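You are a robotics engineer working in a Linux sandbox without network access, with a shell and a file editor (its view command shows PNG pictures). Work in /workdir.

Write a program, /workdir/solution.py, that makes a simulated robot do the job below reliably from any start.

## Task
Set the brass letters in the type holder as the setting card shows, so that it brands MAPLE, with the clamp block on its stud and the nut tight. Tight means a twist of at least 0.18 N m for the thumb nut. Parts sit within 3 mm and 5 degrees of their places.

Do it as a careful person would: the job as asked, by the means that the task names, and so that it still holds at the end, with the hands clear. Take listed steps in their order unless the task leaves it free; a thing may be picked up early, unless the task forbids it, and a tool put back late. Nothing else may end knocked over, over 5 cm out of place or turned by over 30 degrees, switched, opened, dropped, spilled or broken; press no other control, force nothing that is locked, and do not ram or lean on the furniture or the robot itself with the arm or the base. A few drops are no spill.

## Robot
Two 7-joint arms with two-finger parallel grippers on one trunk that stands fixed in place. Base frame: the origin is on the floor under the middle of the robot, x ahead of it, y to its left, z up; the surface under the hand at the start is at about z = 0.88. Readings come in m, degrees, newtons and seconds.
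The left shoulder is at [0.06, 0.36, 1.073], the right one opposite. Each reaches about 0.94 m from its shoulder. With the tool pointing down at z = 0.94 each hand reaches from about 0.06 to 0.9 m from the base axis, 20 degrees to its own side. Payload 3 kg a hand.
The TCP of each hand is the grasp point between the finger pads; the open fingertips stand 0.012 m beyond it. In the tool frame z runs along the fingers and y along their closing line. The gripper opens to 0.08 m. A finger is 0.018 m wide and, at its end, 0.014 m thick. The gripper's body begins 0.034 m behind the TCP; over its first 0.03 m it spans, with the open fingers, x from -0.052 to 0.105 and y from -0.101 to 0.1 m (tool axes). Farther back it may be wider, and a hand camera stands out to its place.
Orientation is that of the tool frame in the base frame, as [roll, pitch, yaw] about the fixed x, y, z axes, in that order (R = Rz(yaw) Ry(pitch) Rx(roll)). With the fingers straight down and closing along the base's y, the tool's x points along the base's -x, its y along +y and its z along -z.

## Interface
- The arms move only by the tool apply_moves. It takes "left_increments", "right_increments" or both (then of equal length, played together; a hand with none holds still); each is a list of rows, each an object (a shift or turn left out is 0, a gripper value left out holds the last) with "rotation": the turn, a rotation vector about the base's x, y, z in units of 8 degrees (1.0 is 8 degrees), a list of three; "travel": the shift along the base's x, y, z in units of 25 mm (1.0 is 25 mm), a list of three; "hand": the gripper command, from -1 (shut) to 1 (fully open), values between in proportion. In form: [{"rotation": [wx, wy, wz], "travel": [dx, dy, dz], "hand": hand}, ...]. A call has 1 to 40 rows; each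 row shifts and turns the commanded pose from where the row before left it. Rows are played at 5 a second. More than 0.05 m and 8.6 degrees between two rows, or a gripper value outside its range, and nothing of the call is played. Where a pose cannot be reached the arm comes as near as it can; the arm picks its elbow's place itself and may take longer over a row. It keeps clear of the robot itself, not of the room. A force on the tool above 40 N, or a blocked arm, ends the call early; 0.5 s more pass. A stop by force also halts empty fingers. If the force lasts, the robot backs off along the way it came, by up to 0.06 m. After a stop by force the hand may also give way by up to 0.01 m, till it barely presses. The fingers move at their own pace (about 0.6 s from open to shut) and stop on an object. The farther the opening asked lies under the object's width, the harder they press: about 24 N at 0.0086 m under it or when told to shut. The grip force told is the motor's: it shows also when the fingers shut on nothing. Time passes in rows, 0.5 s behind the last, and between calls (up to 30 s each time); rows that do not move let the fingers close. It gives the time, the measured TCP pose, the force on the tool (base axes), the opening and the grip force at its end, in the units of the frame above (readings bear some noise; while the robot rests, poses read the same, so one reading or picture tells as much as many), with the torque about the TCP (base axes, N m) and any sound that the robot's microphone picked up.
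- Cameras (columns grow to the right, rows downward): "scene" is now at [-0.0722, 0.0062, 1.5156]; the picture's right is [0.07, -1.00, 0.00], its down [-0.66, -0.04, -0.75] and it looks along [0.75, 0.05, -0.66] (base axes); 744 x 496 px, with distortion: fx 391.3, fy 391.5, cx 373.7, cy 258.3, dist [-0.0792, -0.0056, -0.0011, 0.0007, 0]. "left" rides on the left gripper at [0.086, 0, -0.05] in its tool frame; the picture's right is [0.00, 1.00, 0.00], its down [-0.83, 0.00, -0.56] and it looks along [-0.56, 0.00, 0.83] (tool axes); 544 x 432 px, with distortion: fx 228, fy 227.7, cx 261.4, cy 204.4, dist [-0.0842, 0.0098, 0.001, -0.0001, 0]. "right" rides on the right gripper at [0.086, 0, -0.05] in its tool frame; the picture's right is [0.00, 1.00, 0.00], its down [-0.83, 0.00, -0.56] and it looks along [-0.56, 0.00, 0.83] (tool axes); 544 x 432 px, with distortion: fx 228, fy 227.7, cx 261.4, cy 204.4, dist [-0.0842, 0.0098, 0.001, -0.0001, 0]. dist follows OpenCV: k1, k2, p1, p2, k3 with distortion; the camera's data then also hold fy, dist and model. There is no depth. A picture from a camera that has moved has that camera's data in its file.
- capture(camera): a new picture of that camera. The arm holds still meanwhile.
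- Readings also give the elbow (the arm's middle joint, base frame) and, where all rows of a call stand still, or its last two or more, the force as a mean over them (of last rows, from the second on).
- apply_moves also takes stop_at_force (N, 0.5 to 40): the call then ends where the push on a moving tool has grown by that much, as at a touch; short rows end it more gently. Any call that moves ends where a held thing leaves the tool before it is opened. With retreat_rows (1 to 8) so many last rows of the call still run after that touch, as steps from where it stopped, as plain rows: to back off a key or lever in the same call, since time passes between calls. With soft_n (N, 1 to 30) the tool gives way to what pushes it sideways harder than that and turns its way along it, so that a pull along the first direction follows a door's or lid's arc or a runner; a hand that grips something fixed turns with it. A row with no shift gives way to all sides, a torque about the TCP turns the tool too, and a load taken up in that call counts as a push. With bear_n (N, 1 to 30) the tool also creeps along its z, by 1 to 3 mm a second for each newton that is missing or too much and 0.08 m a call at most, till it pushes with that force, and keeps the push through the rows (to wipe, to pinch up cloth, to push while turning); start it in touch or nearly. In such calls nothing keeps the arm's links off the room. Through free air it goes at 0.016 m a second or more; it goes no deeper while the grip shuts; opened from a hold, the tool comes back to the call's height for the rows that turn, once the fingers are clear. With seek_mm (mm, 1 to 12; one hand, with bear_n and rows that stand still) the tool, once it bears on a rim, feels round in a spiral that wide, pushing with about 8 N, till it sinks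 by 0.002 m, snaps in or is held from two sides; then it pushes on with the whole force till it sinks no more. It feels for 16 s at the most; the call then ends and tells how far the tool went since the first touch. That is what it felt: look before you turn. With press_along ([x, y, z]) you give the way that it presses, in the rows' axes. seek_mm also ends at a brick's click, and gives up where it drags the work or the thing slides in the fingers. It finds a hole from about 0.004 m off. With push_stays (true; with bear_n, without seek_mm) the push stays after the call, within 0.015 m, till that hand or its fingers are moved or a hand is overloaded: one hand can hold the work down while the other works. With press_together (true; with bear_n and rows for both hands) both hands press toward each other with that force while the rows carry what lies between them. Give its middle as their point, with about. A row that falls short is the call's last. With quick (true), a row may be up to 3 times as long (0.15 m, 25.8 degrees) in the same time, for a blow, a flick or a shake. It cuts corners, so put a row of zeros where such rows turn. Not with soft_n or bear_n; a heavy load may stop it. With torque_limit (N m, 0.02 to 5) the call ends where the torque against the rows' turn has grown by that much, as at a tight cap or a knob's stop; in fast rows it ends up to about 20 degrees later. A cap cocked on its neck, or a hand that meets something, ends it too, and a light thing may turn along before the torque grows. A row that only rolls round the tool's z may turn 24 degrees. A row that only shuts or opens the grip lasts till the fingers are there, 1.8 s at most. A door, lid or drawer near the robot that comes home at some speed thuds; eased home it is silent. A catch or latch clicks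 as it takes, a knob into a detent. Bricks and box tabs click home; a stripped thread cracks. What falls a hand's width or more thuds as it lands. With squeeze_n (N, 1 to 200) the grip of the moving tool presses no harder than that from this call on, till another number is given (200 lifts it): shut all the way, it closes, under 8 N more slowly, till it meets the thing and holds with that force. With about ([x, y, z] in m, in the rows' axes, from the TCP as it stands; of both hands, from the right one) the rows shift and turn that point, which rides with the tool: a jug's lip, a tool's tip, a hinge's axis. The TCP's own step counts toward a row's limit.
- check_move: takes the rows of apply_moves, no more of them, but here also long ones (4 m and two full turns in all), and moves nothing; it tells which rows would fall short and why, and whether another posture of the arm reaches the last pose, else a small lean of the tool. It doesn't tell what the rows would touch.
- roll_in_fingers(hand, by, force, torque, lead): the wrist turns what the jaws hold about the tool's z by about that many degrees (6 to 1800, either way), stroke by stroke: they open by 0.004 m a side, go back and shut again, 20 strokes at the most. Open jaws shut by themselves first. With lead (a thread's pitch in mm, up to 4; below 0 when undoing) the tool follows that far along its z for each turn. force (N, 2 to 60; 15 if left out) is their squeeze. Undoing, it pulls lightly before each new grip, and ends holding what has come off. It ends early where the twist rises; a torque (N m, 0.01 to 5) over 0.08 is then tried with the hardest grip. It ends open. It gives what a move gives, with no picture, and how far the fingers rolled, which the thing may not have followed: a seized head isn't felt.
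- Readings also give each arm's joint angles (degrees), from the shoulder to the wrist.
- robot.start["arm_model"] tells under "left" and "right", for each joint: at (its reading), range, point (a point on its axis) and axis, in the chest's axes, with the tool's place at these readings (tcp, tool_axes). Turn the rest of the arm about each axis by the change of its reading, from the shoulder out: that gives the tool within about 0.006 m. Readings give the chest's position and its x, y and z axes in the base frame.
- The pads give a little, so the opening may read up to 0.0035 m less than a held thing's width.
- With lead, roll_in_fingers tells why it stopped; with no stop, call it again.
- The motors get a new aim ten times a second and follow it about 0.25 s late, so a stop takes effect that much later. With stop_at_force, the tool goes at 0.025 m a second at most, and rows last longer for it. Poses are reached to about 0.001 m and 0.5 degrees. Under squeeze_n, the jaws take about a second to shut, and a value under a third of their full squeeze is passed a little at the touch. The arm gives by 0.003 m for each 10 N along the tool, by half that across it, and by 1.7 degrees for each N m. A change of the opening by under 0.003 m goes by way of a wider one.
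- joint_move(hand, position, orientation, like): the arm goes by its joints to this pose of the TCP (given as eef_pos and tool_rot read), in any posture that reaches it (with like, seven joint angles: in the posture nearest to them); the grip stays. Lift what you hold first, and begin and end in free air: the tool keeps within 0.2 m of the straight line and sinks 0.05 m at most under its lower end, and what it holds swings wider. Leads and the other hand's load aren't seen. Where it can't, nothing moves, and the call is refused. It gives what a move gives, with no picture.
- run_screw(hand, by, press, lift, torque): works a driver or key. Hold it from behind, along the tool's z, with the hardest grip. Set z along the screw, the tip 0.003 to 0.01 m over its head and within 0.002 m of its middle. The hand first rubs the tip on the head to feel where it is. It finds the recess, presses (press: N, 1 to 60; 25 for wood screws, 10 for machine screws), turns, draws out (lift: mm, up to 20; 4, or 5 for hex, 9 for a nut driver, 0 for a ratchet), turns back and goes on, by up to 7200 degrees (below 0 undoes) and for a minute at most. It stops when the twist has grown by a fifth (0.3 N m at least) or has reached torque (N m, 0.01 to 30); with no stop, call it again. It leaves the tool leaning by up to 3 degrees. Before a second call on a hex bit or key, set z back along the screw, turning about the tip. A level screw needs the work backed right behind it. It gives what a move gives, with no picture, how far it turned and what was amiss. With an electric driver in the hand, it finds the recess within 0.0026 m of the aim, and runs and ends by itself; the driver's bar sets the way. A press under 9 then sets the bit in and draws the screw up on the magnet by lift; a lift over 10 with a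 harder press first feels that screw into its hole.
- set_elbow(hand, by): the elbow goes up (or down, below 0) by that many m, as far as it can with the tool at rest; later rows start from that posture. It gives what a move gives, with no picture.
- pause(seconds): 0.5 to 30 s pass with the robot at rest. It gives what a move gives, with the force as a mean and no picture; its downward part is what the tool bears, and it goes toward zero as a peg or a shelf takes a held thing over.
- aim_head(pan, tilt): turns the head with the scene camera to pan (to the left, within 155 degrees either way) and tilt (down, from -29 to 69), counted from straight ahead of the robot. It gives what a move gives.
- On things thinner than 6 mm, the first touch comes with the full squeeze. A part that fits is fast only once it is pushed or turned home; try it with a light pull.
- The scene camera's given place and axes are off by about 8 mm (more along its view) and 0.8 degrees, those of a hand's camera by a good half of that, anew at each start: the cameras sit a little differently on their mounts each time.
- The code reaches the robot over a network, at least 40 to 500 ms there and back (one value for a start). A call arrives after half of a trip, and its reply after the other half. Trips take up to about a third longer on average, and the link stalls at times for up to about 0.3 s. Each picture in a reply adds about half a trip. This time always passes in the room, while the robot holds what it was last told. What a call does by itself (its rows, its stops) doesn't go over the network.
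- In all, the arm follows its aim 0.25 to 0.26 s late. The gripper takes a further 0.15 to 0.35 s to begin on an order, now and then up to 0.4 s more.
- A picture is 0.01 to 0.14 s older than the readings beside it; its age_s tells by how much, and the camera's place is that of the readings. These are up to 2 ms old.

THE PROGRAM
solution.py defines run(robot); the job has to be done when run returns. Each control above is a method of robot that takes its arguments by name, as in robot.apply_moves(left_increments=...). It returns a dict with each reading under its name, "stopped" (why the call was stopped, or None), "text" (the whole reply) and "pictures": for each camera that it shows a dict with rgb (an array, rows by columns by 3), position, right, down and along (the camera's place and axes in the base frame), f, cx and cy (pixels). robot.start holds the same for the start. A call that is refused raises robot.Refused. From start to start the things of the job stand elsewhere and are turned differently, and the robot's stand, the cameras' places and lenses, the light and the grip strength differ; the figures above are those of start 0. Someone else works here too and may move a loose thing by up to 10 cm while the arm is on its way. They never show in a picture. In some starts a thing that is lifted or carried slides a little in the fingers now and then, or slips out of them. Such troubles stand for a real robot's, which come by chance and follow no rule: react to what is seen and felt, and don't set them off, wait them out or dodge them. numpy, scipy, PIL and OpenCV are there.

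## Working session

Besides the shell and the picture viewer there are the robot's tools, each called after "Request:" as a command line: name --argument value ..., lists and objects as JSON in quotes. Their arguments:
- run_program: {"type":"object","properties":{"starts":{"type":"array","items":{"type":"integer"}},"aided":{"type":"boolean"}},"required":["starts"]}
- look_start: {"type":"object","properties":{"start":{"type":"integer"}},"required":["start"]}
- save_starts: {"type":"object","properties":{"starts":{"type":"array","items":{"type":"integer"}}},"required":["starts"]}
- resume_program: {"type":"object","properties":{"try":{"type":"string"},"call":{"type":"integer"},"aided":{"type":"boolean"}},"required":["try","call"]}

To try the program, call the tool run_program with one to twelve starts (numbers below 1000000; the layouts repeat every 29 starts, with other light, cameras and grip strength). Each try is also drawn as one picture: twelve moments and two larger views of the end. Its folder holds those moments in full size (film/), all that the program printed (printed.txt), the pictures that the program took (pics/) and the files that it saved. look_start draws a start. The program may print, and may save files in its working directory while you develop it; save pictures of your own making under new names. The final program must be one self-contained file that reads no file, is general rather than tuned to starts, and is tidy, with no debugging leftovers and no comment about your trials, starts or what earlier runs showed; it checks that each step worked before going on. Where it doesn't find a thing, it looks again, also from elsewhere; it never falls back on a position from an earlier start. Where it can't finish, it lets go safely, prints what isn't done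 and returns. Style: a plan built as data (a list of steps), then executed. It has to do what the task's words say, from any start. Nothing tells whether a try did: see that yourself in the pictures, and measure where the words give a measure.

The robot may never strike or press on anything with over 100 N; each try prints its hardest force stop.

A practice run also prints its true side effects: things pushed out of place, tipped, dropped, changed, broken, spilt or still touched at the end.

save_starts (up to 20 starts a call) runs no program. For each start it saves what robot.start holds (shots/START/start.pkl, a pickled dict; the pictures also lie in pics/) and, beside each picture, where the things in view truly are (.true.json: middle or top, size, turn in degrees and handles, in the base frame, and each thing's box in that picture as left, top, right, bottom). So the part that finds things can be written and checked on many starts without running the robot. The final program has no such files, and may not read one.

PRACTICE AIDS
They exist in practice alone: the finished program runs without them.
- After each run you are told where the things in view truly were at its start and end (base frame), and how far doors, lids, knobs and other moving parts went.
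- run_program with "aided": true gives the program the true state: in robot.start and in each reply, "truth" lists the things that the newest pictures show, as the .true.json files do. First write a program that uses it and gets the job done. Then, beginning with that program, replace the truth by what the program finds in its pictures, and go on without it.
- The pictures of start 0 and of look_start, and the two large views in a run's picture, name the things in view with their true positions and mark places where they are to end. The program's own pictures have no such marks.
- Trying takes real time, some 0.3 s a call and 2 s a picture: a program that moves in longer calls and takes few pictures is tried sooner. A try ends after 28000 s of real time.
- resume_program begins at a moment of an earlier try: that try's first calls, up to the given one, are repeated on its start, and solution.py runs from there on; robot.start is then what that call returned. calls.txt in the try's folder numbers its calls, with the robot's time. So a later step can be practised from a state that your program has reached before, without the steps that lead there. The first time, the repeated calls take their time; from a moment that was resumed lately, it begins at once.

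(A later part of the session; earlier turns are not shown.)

View /workdir/v/a.png

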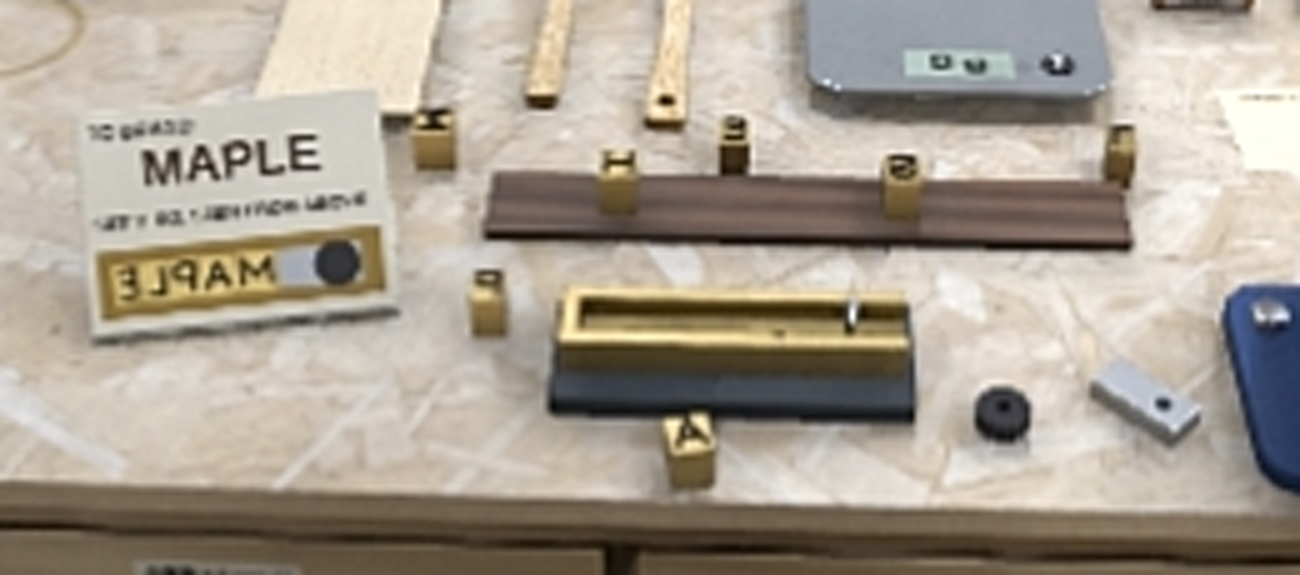

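View /workdir/v/b.png

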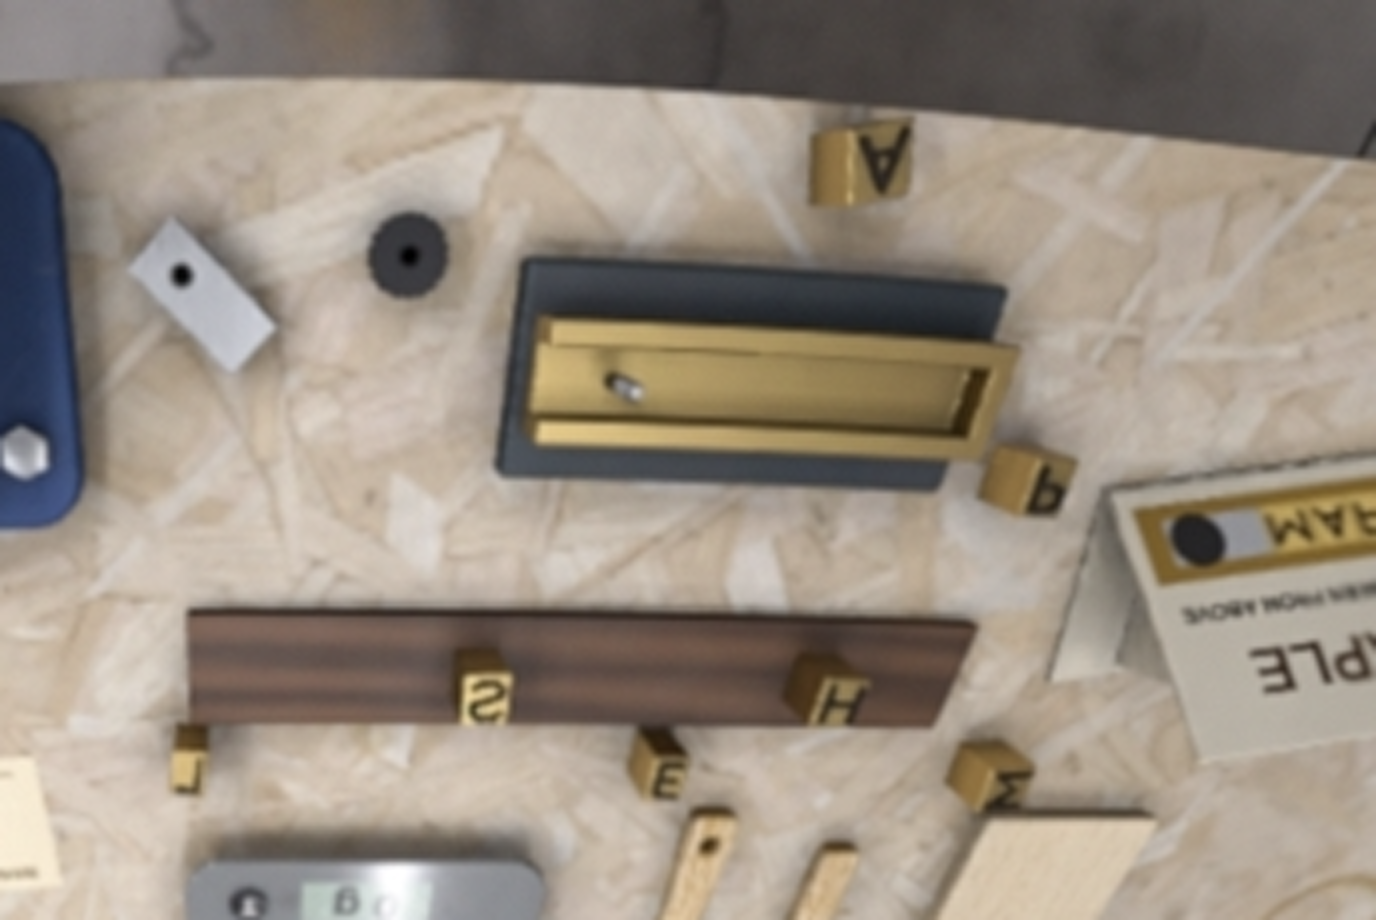

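```bash
cd /workdir; cat > mont.py <<'E'
import cv2,json,numpy as np,sys
def tile(s):
    im=cv2.imread(f'shots/{s}/pics/000_scene.png')
    T={t['name']:t for t in json.load(open(f'shots/{s}/pics/000_scene.true.json'))['things']}
    b=T['type holder']['box'];cx=(b[0]+b[2])//2-20;cy=(b[1]+b[3])//2-15
    c=cv2.getRectSubPix(im,(280,120),(cx,cy)); c=cv2.resize(c,None,fx=2.8,fy=2.8,interpolation=cv2.INTER_CUBIC)
    cv2.putText(c,str(s),(5,25),0,0.9,(0,0,255),2); return c
for k in range(2):
    ts=[tile(s) for s in range(k*10,k*10+10)]
    cv2.imwrite(f'v/m{k}.png',np.vstack([np.hstack(ts[i:i+2]) for i in range(0,10,2)]))
E
python3 mont.py
```

```text
(no output)
```

View /workdir/v/m0.png

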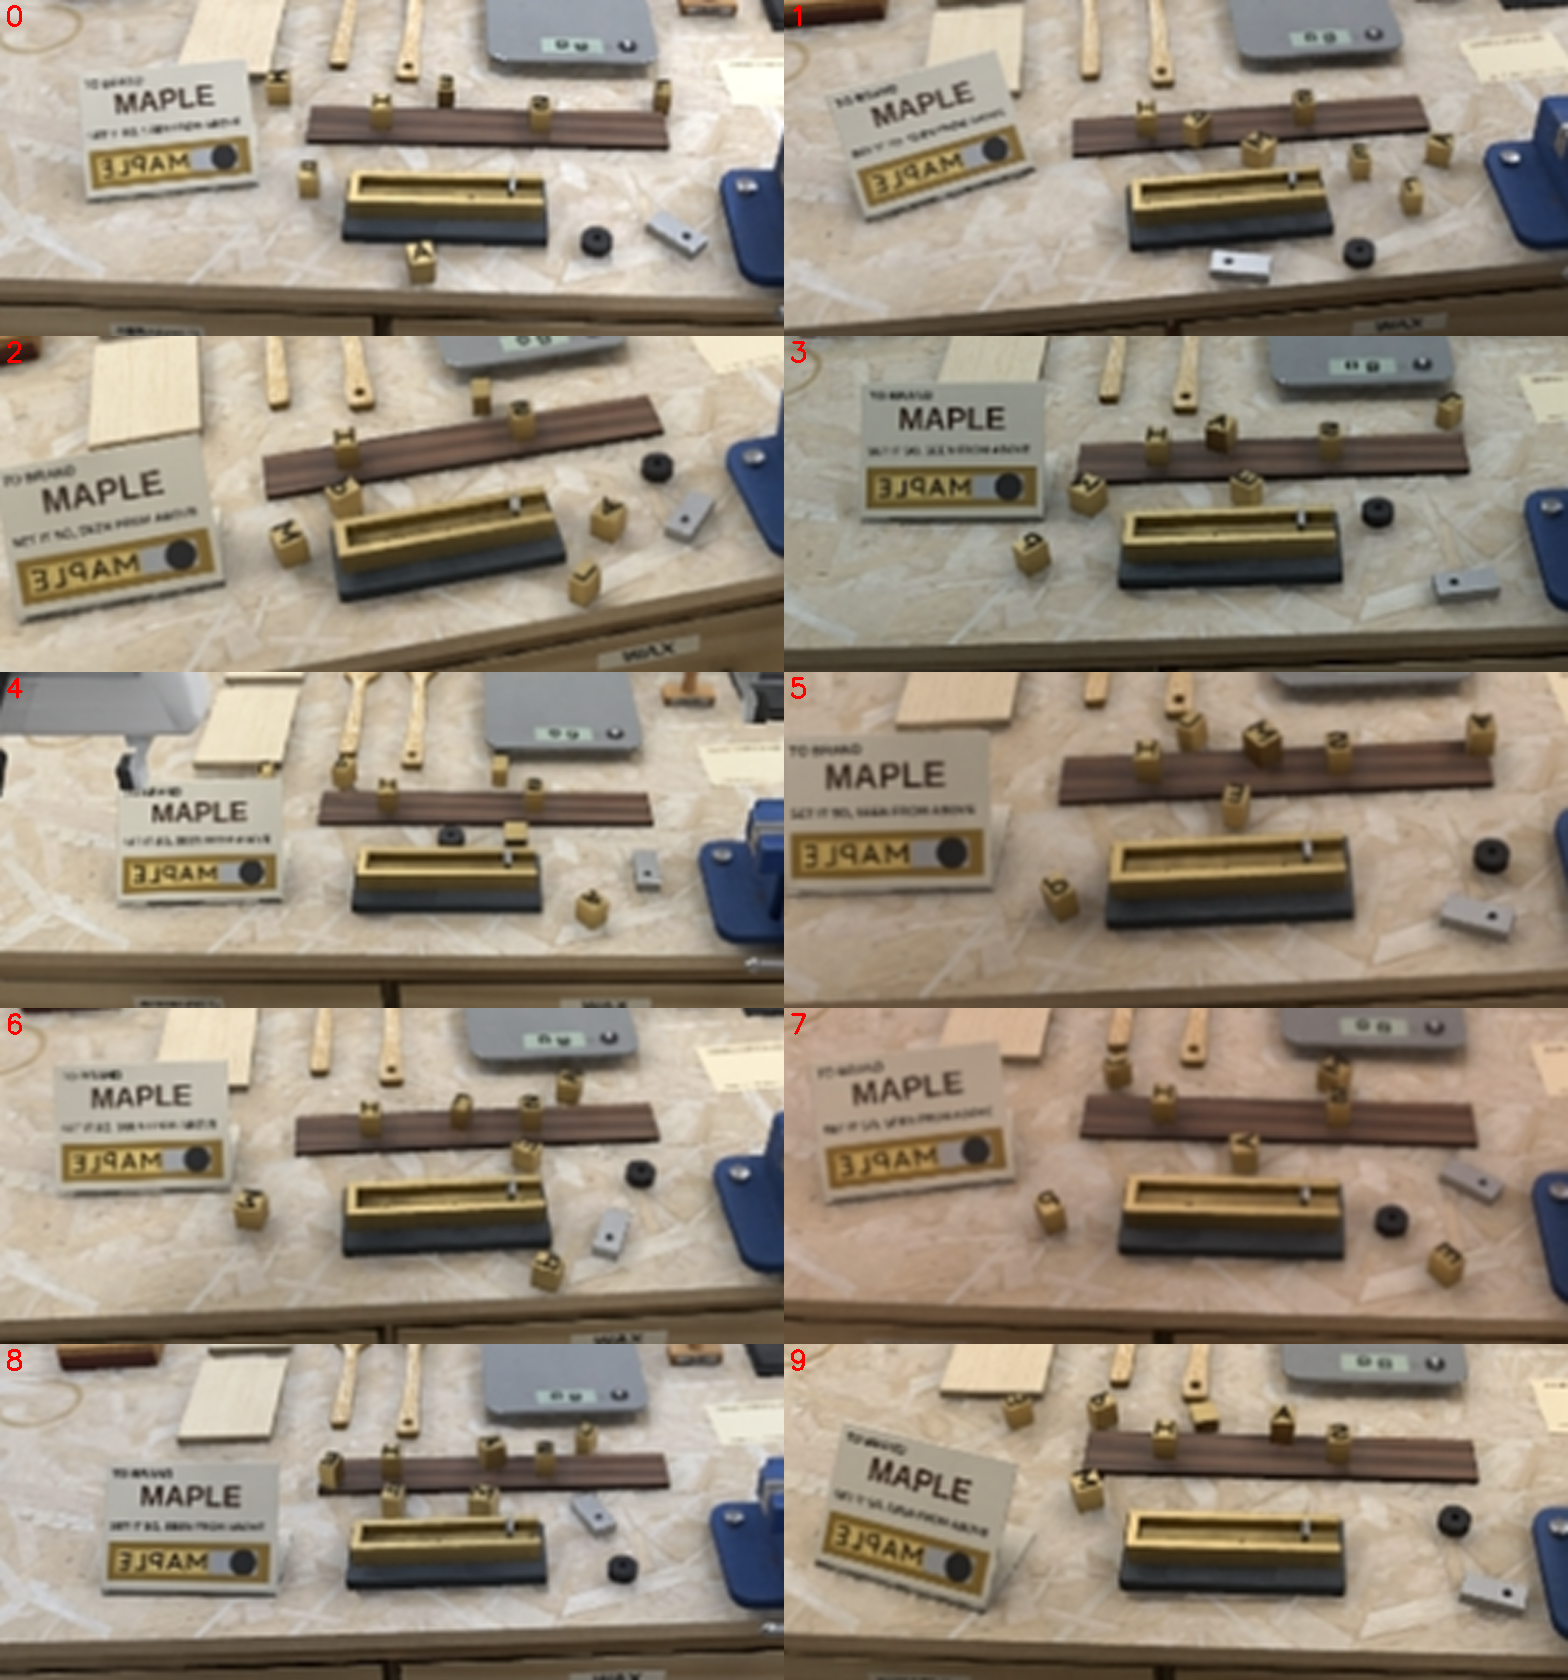

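View /workdir/v/m1.png

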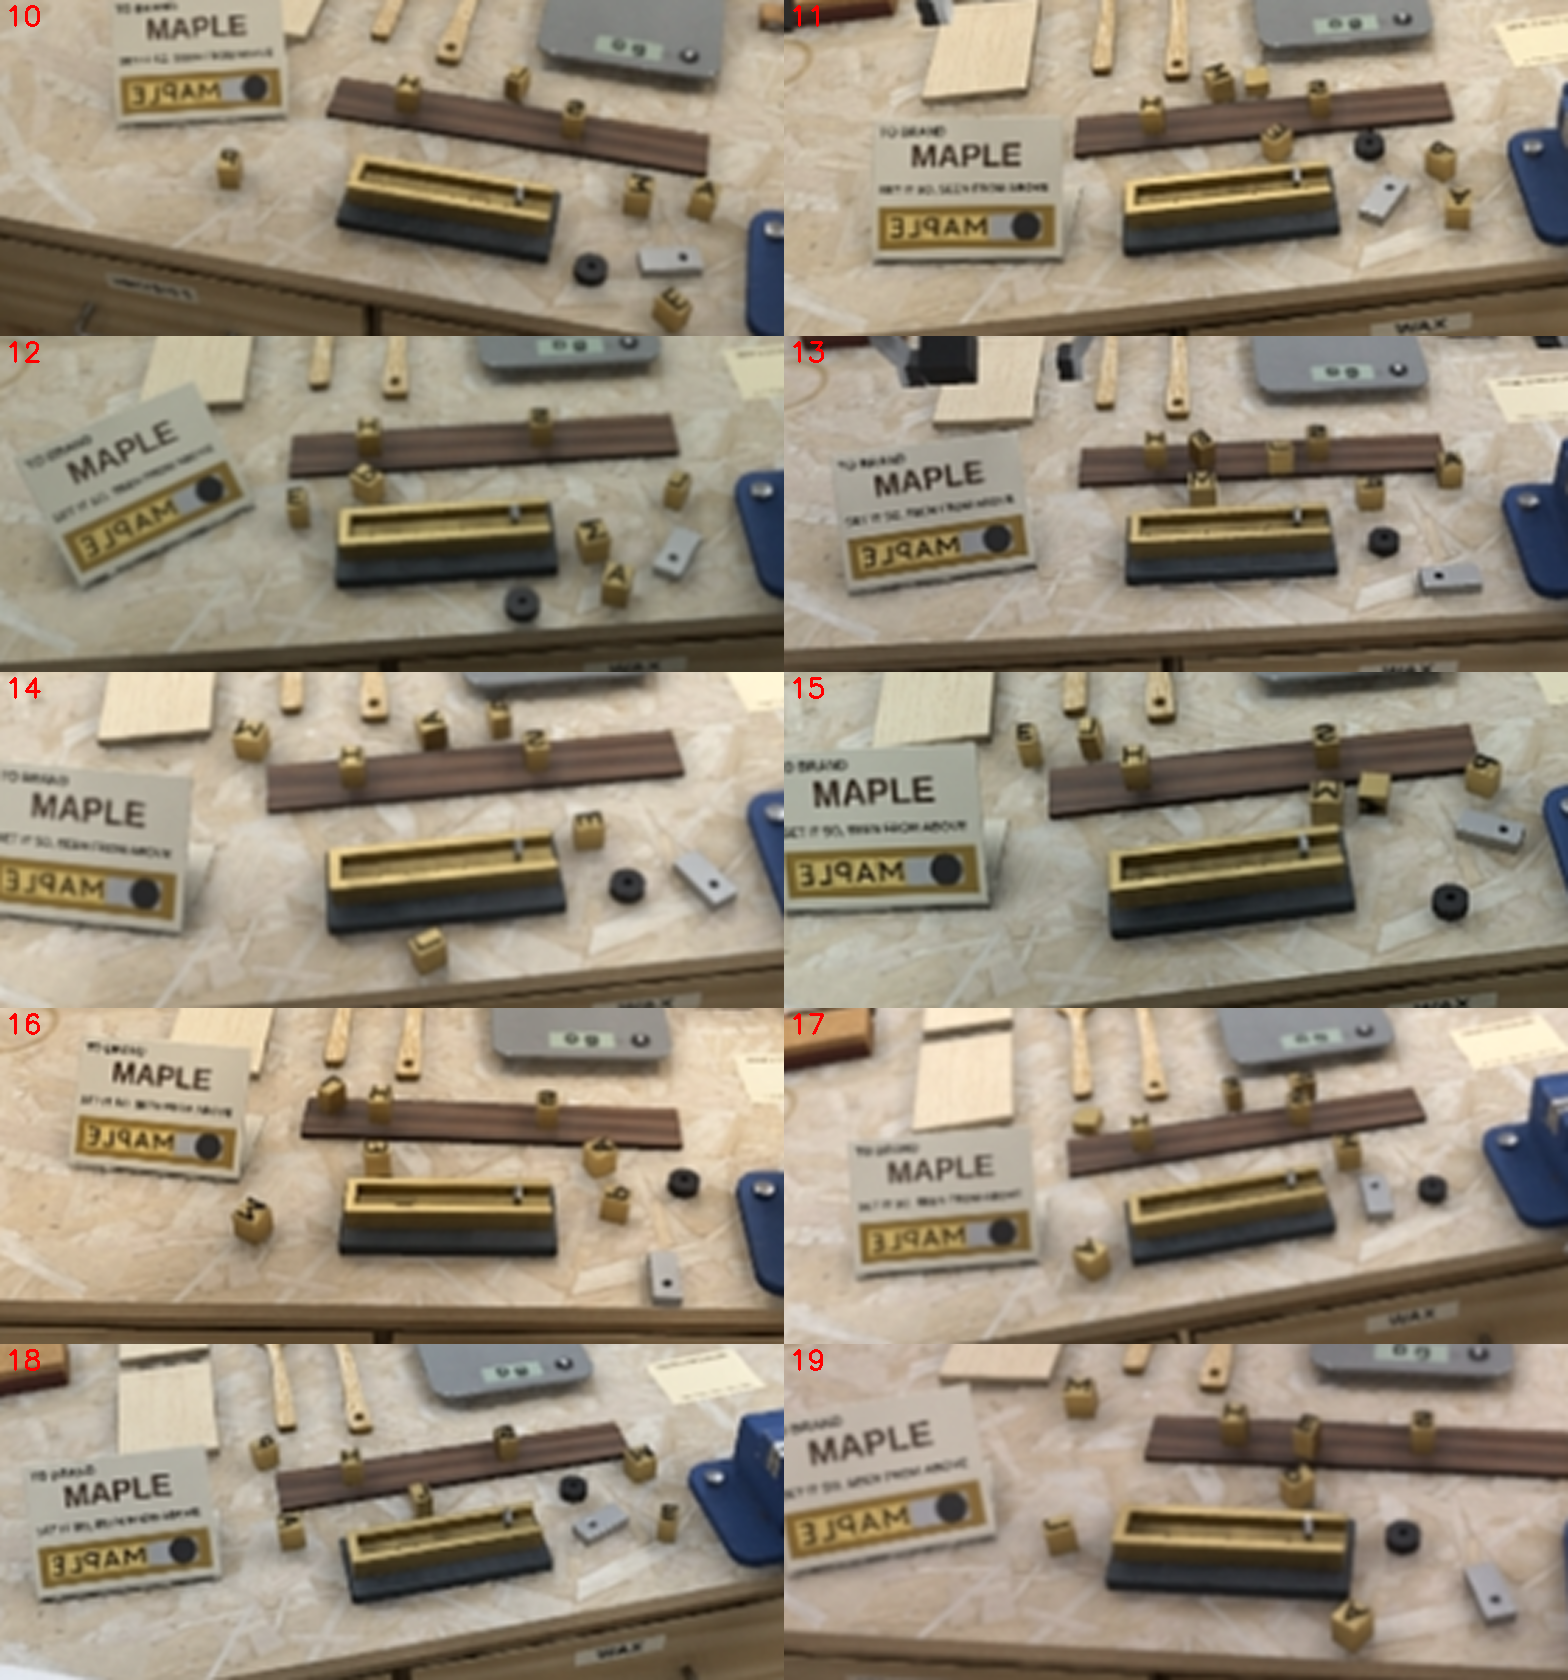

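```bash
cd /workdir; mkdir -p dev; cat > dev/base.py <<'E'
import numpy as np, cv2, pickle, time
from scipy.spatial.transform import Rotation as Rot
def Rz(d): return Rot.from_euler('z',d,degrees=True).as_matrix()
def Ry(d): return Rot.from_euler('y',d,degrees=True).as_matrix()
def Rx(d): return Rot.from_euler('x',d,degrees=True).as_matrix()
DOWN=np.diag([-1.,1,-1])
def down(yaw=0,tilt=0): return Rz(yaw)@DOWN@Ry(tilt)
class Bot:
    def __init__(s,robot):
        s.r=robot; s.last=robot.start; s.log=[]
    def pose(s,h):
        return np.array(s.last[h+'_eef_pos']),Rot.from_euler('xyz',s.last[h+'_tool_rot'],degrees=True).as_matrix()
    def rows(s,h,p,R=None,grip=None,step=0.04,ang=8):
        p0,R0=s.pose(h); R=R0 if R is None else R
        d=np.array(p)-p0; w=Rot.from_matrix(R@R0.T).as_rotvec(degrees=True)
        n=int(max(1,np.ceil(np.linalg.norm(d)/step),np.ceil(np.linalg.norm(w)/ang)))
        row={'rotation':(w/n/8).tolist(),'travel':(d/n/0.025).tolist()}
        if grip is not None: row['hand']=grip/0.04-1
        return [dict(row) for _ in range(n)]
    def go(s,h,p,R=None,grip=None,step=0.04,ang=8,**kw):
        s.last=s.r.apply_moves(**{h+'_increments':s.rows(h,p,R,grip,step,ang)},**kw)
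        p1,R1=s.pose(h)
        print('go',h,np.round(p,4),'err',np.round((p1-p)*1000,1),None if R is None else np.round(Rot.from_matrix(R1@R.T).as_rotvec(degrees=True),2),s.last['stopped'],list(s.last.get('pictures',{})),s.last['clock'],s.last[h+'_contact_force'],s.last[h+'_gripper_width'],s.last[h+'_joint angles'])
        return s.last
    def snap(s,cam,tag=''):
        r=s.r.capture(camera=cam)
        s.log.append(dict(tag=tag,cam=cam,pic=r['pictures'][cam],read={k:v for k,v in s.last.items() if k not in('pictures','text','truth','arm_model')},truth=r.get('truth'),keys=list(r)))
        return r
    def save(s,n='log.pkl'): pickle.dump(s.log,open(n,'wb'))
E
cat > dev/ex1.py <<'E'
def run(robot):
    b=Bot(robot)
    print([a for a in dir(robot) if not a.startswith('_')])
    T={t['name']:t for t in robot.start['truth']} if isinstance(robot.start['truth'],list) else robot.start['truth']
    print(type(robot.start['truth']),list(T))
    H=np.array([0.605,0.02,0.9])
    t=time.time()
    r=b.go('left',[0.45,0.45,1.2],down())
    print(r['text']); print(time.time()-t)
    h='right'
    r=b.go(h,H+[0.05,0,0.2],down()); r=b.snap(h); print(r['text'],list(r))
    b.go(h,H+[0.05,0,0.10],down()); b.snap(h)
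    b.go(h,H+[0.03,0,0.06],down()); b.snap(h)
    b.go(h,H+[0.03,0,0.06],down()); b.snap(h)
    b.go(h,H+[0.03,-0.06,0.06],down()); b.snap(h)
    b.go(h,H+[0.0,-0.06,0.06],down(45)); b.snap(h)
    b.go(h,H+[0.0,-0.06,0.06],down(90)); b.snap(h)
    b.go(h,H+[0.0,-0.12,0.06],down(90)); b.snap(h)
    b.go(h,H+[0.0,0.02,0.06],down(90)); b.snap(h)
    b.go(h,H+[0.0,0.0,0.1],down(0)); 
    b.go(h,H+[0.0,0.0,0.1],down(-60)); b.snap(h)
    b.go(h,H+[0.0,-0.15,0.06],down(0)); b.snap(h)
    b.go(h,H+[-0.03,0.018,0.05],down(0)); b.snap(h)
    b.go(h,H+[-0.068,0.018,0.05],down(0),grip=0.03); b.snap(h)
    b.go(h,H+[-0.068,0.018,0.15],down(0),grip=0.0); b.go(h,H+[-0.068,0.018,0.15],down(0),grip=0.0);b.snap(h)
    b.snap('scene')
    b.save()
E
cat dev/base.py dev/ex1.py > solution.py
```

```text
(no output)
```

Request:
run_program --starts '[0]' --aided true

```text
start 0: the program ran to its end; ended at 28 s after 32 calls; force stops 0; side effects: none; picture: runs/003_start0/film.png
truly, at the start (base frame, m): letter e type middle [0.761, 0.023, 0.893], turned -90.0 degrees; letter l type middle [0.759, -0.18, 0.893], turned 84.0 degrees; letter p type middle [0.634, 0.138, 0.893], turned -88.0 degrees; letter a type middle [0.537, 0.038, 0.893], turned -76.0 degrees; letter m type middle [0.765, 0.183, 0.893], turned -175.0 degrees; clamp block middle [0.583, -0.17, 0.886], turned -134.0 degrees; thumb nut middle [0.57, -0.104, 0.887], turned 133.0 degrees; vice jaw middle [0.54, -0.3, 0.95], slid to 0.0 (shut 0.0, open 0.08); letter s type middle [0.72, -0.063, 0.901], turned -88.0 degrees; type board middle [0.72, -0.015, 0.884], turned -90.0 degrees; type holder middle [0.605, 0.02, 0.903], turned -90.0 degrees; bench scale tare button middle [0.834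, -0.155, 0.899], slid to -0.0 (shut 0.0, open 0.002); vice screw bar middle [0.465, -0.3, 0.926], turned to 0.0 degrees (shut 0.0, open 200.0); setting card middle [0.666, 0.266, 0.922], turned -79.0 degrees; pasteboard care card middle [0.805, -0.3, 0.88], turned -86.0 degrees; letter h type middle [0.72, 0.081, 0.901], turned -92.0 degrees
truly, at the end (base frame, m): letter e type middle [0.761, 0.023, 0.893], turned -90.0 degrees; letter l type middle [0.759, -0.18, 0.893], turned 84.0 degrees; letter p type middle [0.634, 0.138, 0.893], turned -88.0 degrees; letter a type middle [0.537, 0.038, 0.893], turned -76.0 degrees; letter m type middle [0.765, 0.183, 0.893], turned -175.0 degrees; clamp block middle [0.583, -0.17, 0.886], turned -134.0 degrees; thumb nut middle [0.57, -0.104, 0.887], turned 133.0 degrees; type holder middle [0.605, 0.02, 0.903], turned -90.0 degrees; letter h type middle [0.72, 0.081, 0.901], turned -92.0 degrees; type board middle [0.72, -0.015, 0.884], turned -90.0 degrees; letter s type middle [0.72, -0.063, 0.901], turned -88.0 degrees; setting card middle [0.666, 0.266, 0.922], turned -79.0 degrees; vice jaw middle [0.54, -0.3, 0.95], slid to 0.0 (shut 0.0, open 0.08); vice screw bar middle [0.465, -0.3, 0.926], turned to 0.0 degrees (shut 0.0, open 200.0); bench scale tare button middle [0.834, -0.155, 0.899], slid to -0.0 (shut 0.0, open 0.002); wax drawer middle [0.716, -0.127, 0.723], slid to 0.0 (shut 0.0, open 0.33)
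truly, parts that move: vice jaw slides from 0 (shut) to 80 (open) mm: 0 at the start, 0 to 0 on the way, 0 at the end; bench scale tare button slides from 0 (shut) to 2 (open) mm: -0 at the start, -0 to -0 on the way, -0 at the end; vice screw bar turns from 0 (shut) to 200 (open) degrees: 0 at the start, 0 to 0 on the way, 0 at the end; wax drawer slides from 0 (shut) to 330 (open) mm: 0 at the start, 0 to 0 on the way, 0 at the end; abrasives drawer slides from 0 (shut) to 330 (open) mm: 0 at the start, 0 to 0 on the way, 0 at the end
0001], [0.0, 1.0, 0.0001], [0.0001, -0.0001, 1.0]]
head pan, tilt: [3.8, 41.2]
1.4848642349243164
go right [0.655 0.02  1.1  ] err [-0.4  0.  -0.6] [-0.1  0.  -0.1] None [] 3.3 [-0.8, -0.5, -0.1] 0.0801 [26.2, 29.3, 8.8, 73.5, -4.5, 77.6, 35.0]
taken ['stopped', 'text', 'taken', 'truth', 'pictures']
go right [0.655 0.02  1.   ] err [ 1.5 -1.3  1.6] [ 0. -0. -0.] None [] 4.7 [-0.2, -0.2, 0.2] 0.0801 [25.8, 32.0, 8.4, 83.6, -4.9, 64.8, 35.1]
go right [0.635 0.02  0.96 ] err [ 0.1 -0.1  1. ] [ 0. -0. -0.] None [] 5.9 [-0.1, -0.1, -0.2] 0.0801 [26.4, 31.0, 8.5, 91.4, -5.2, 58.0, 36.5]
go right [0.635 0.02  0.96 ] err [0.3 1.  0.5] [ 0. -0. -0.] None [] 6.8 [0.6, -0.6, -0.3] 0.0801 [26.4, 31.1, 8.5, 91.3, -5.2, 58.0, 36.6]
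go right [ 0.635 -0.04   0.96 ] err [ 0.1 -1.  -1.8] [ 0.1 -0.  -0. ] None [] 8.0 [-0.3, -0.3, -0.1] 0.0801 [22.1, 25.5, 7.8, 100.6, -4.0, 54.1, 31.5]
go right [ 0.605 -0.04   0.96 ] err [-0.5  0.7 -0.1] [ 0.   -0.28  0.3 ] None [] 9.9 [0.1, 0.6, 0.5] 0.0801 [16.7, 21.7, 15.1, 107.0, -7.2, 52.0, -10.1]
go right [ 0.605 -0.04   0.96 ] err [-1.1  1.5  0.2] [-0.1  0.  -0.1] None [] 11.8 [0.5, -0.2, 0.4] 0.0801 [10.9, 22.5, 21.5, 106.7, -10.3, 52.7, -52.7]
go right [ 0.605 -0.1    0.96 ] err [ 1.4 -2.   1.2] [-0.  -0.1 -0.3] None [] 13.0 [0.6, 0.6, 0.5] 0.0801 [5.7, 17.7, 20.7, 113.4, -8.0, 50.2, -59.1]
go right [0.605 0.04  0.96 ] err [-1.9  1.8 -5.5] [-0.2  0.2  0.1] None [] 14.5 [0.7, -0.3, 0.4] 0.0801 [18.0, 30.8, 21.9, 95.1, -13.3, 57.0, -45.7]
go right [0.605 0.02  1.   ] err [0.9 0.3 3.7] [-0.  -0.2 -0.1] None [] 17.6 [0.8, -0.7, 0.1] 0.0801 [27.5, 23.9, 8.6, 96.1, -4.1, 60.2, 37.5]
go right [0.605 0.02  1.   ] err [0.3 0.7 1.1] [-0.09 -0.05 -0.1 ] None [] 19.8 [-0.3, 0.3, 1.3] 0.0801 [34.7, 23.8, 0.3, 96.2, -0.3, 59.9, 95.2]
go right [ 0.605 -0.13   0.96 ] err [-1.4 -1.1  0.8] [0.1 0.  0.6] None [] 22.1 [-0.2, 0.6, 0.6] 0.0801 [18.7, 14.4, 4.2, 116.9, -1.2, 48.7, 23.1]
go right [0.575 0.038 0.95 ] err [ 4.7  0.9 -0.2] [-0.2  0.1 -0.3] None [] 23.9 [0.5, 0.0, 0.2] 0.0801 [30.2, 25.9, 8.3, 101.2, -4.6, 53.4, 40.6]
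go right [0.537 0.038 0.95 ] err [-1.9 -1.2 -0.7] [ 0.1 -0.  -0.3] None [] 25.5 [-0.1, -0.4, 0.9] 0.0294 [31.2, 20.1, 9.3, 110.5, -4.1, 49.6, 42.8]
go right [0.537 0.038 1.05 ] err [-0.4  0.8  0.8] [0.2 0.2 0.3] None [] 26.8 [0.2, 0.8, 0.3] 0.0 [30.6, 13.8, 10.1, 103.7, -2.4, 62.8, 41.2]
go right [0.537 0.038 1.05 ] err [ 0.1 -0.5 -1.3] [-0.2 -0.2 -0.2] None [] 27.7 [-1.3, 0.4, -0.3] 0.0 [30.7, 13.8, 9.9, 104.0, -2.9, 62.4, 42.0]
```

```bash
cd /workdir; ls runs/003_start0 runs/003_start0/pics; head -c 2500 runs/003_start0/printed.txt; cat runs/003_start0/calls.txt | cut -c1-200 | head -8
cat > tile.py <<'E'
import sys,cv2,numpy as np
out,k,cols=sys.argv[1],float(sys.argv[2]),int(sys.argv[3])
ims=[]
for f in sys.argv[4:]:
    im=cv2.imread(f); im=cv2.resize(im,(int(544*k),int(432*k)),interpolation=cv2.INTER_CUBIC if k>1 else cv2.INTER_AREA)
    cv2.putText(im,f.split('/')[-1],(5,int(425*k)),0,0.5,(0,255,255),1); ims.append(im)
while len(ims)%cols: ims.append(np.zeros_like(ims[0]))
cv2.imwrite(out,np.vstack([np.hstack(ims[i:i+cols]) for i in range(0,len(ims),cols)]))
E
python3 tile.py v/a.png 1 3 $(ls runs/003_start0/pics/*right.png | tail -12)
```

```text
runs/003_start0:
calls.txt
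film
film.png
log.pkl
pics
printed.txt
solution.py

runs/003_start0/pics:
000_left.json
000_left.png
000_right.json
000_right.png
000_scene.json
000_scene.png
003_right.json
003_right.png
005_right.json
005_right.png
008_right.json
008_right.png
010_right.json
010_right.png
012_right.json
012_right.png
014_right.json
014_right.png
017_right.json
017_right.png
019_right.json
019_right.png
021_right.json
021_right.png
025_right.json
025_right.png
027_right.json
027_right.png
030_right.json
030_right.png
032_right.json
032_right.png
035_right.json
035_right.png
036_scene.json
036_scene.png
['Refused', 'start']
<class 'list'> ['letter e type', 'letter l type', 'letter p type', 'letter a type', 'letter m type', 'clamp block', 'thumb nut', 'vice jaw', 'letter s type', 'type board', 'type holder', 'bench scale tare button', 'vice screw bar', 'setting card', 'pasteboard care card', 'letter h type']
go left [0.45 0.45 1.2 ] err [ 0.2 -0.6  1.6] [-0.1 -0.1 -0.1] None [] 1.8 [-0.6, 0.1, -0.6] 0.0797 [-3.9, -29.2, -7.2, 128.2, -3.4, 80.7, -9.7]
clock: 1.8
left_eef_pos: [0.4502, 0.4494, 1.2016]
left_tool_rot: [-179.9, 0.1, 179.9]
left_contact_force: [-0.6, 0.1, -0.6]
left_moment: [0.02, 0.04, 0.0]
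left_gripper_width: 0.0797
left_grasp_force: 0.0
left_joint angles: [-3.9, -29.2, -7.2, 128.2, -3.4, 80.7, -9.7]
left_elbow: [-0.0228, 0.3631, 1.3865]
right_eef_pos: [0.6427, -0.1521, 1.1732]
right_tool_rot: [180.0, 0.0, 180.0]
right_contact_force: [-0.1, -0.5, -0.1]
right_moment: [0.02, -0.01, 0.01]
right_gripper_width: 0.0801
right_grasp_force: 0.0
right_joint angles: [15.6, 10.4, 4.5, 90.1, -0.8, 79.6, 20.2]
right_elbow: [0.1898, -0.3197, 1.3686]
left joints allow a turn about the tool's z of: [260.0, -140.0]
chest position: [0.0001, -0.0001, 1.0731]
chest axes: [[1.0, 0.0, -0.0001], [0.0, 1.0, 0.0001], [0.0001, -0.0001, 1.0]]
head pan, tilt: [3.8, 41.2]
1.4848642349243164
go right [0.655 0.02  1.1  ] err [-0.4  0.  -0.6] [-0.1  0.  -0.1] None [] 3.3 [-0.8, -0.5, -0.1] 0.0801 [26.2, 29.3, 8.8, 73.5, -4.5, 77.6, 35.0]
taken ['stopped', 'text', 'taken', 'truth', 'pictures']
go right [0.655 0.02  1.   ] err [ 1.5 -1.3  1.6] [ 0. -0. -0.] None [] 4.7 [-0.2, -0.2, 0.2] 0.0801 [25.8, 32.0, 8.4, 83.6, -4.9, 64.8, 35.1]
go right [0.635 0.02  0.96 ] err [ 0.1 -0.1  1. ] [ 0. -0. -0.] None [] 5.9 [-0.1, -0.1, -0.2] 0.0801 [26.4, 31.0, 8.5, 91.4, -5.2, 58.0, 36.5]
go right [0.635 0.02  0.96 ] err [0.3 1.  0.5] [ 0. -0. -0.] None [] 6.8 [0.6, -0.6, -0.3] 0.0801 [26.4, 31.1, 8.5, 91.3, -5.2, 58.0, 36.6]
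go right [ 0.635 -0.04   0.96 ] err [ 0.1 -1.  -1.8] [ 0.1 -0.  -0. ] None [] 8.0 [-0.3, -0.3, -0.1] 0.0801 [22.1, 25.5, 7.8, 100.6, -4.0, 54.1, 31.5]
go right [ 0.605 -0.04   0.96 ] err [-0.5  0.7 -0.1] [ 0.   -0.28  0.3 ] None [] 9.9 [0.1, 0.6, 0.5] 0.0801 [16.7, 21.7, 15.1, 107.0, -7.2, 52.0, -10.1]
go right [ 0.605 -0.04   0.96 ] err [-1.1  1.5  0.2] [-0.1  0.  -0.1] None [] 11.8 [0.5, -0.2, 0.4] 0.0801 [10.9, 22.5, 21.5, 106.7, -10.3, 52.7, -52.7]
go right [ 0.605 -0.1    0.96 ] err [ 1.4 -2.   1.2] [-0.  -0.1 -0.3] None [] 13.0 [0.6, 0.6, 0.5] 0.0801 [5.7, 17.7, 1 1.8 s apply_moves
2 3.3 s apply_moves
3 3.4 s capture
4 4.7 s apply_moves
5 4.8 s capture
6 5.9 s apply_moves
7 6.0 s capture
8 6.8 s apply_moves
```

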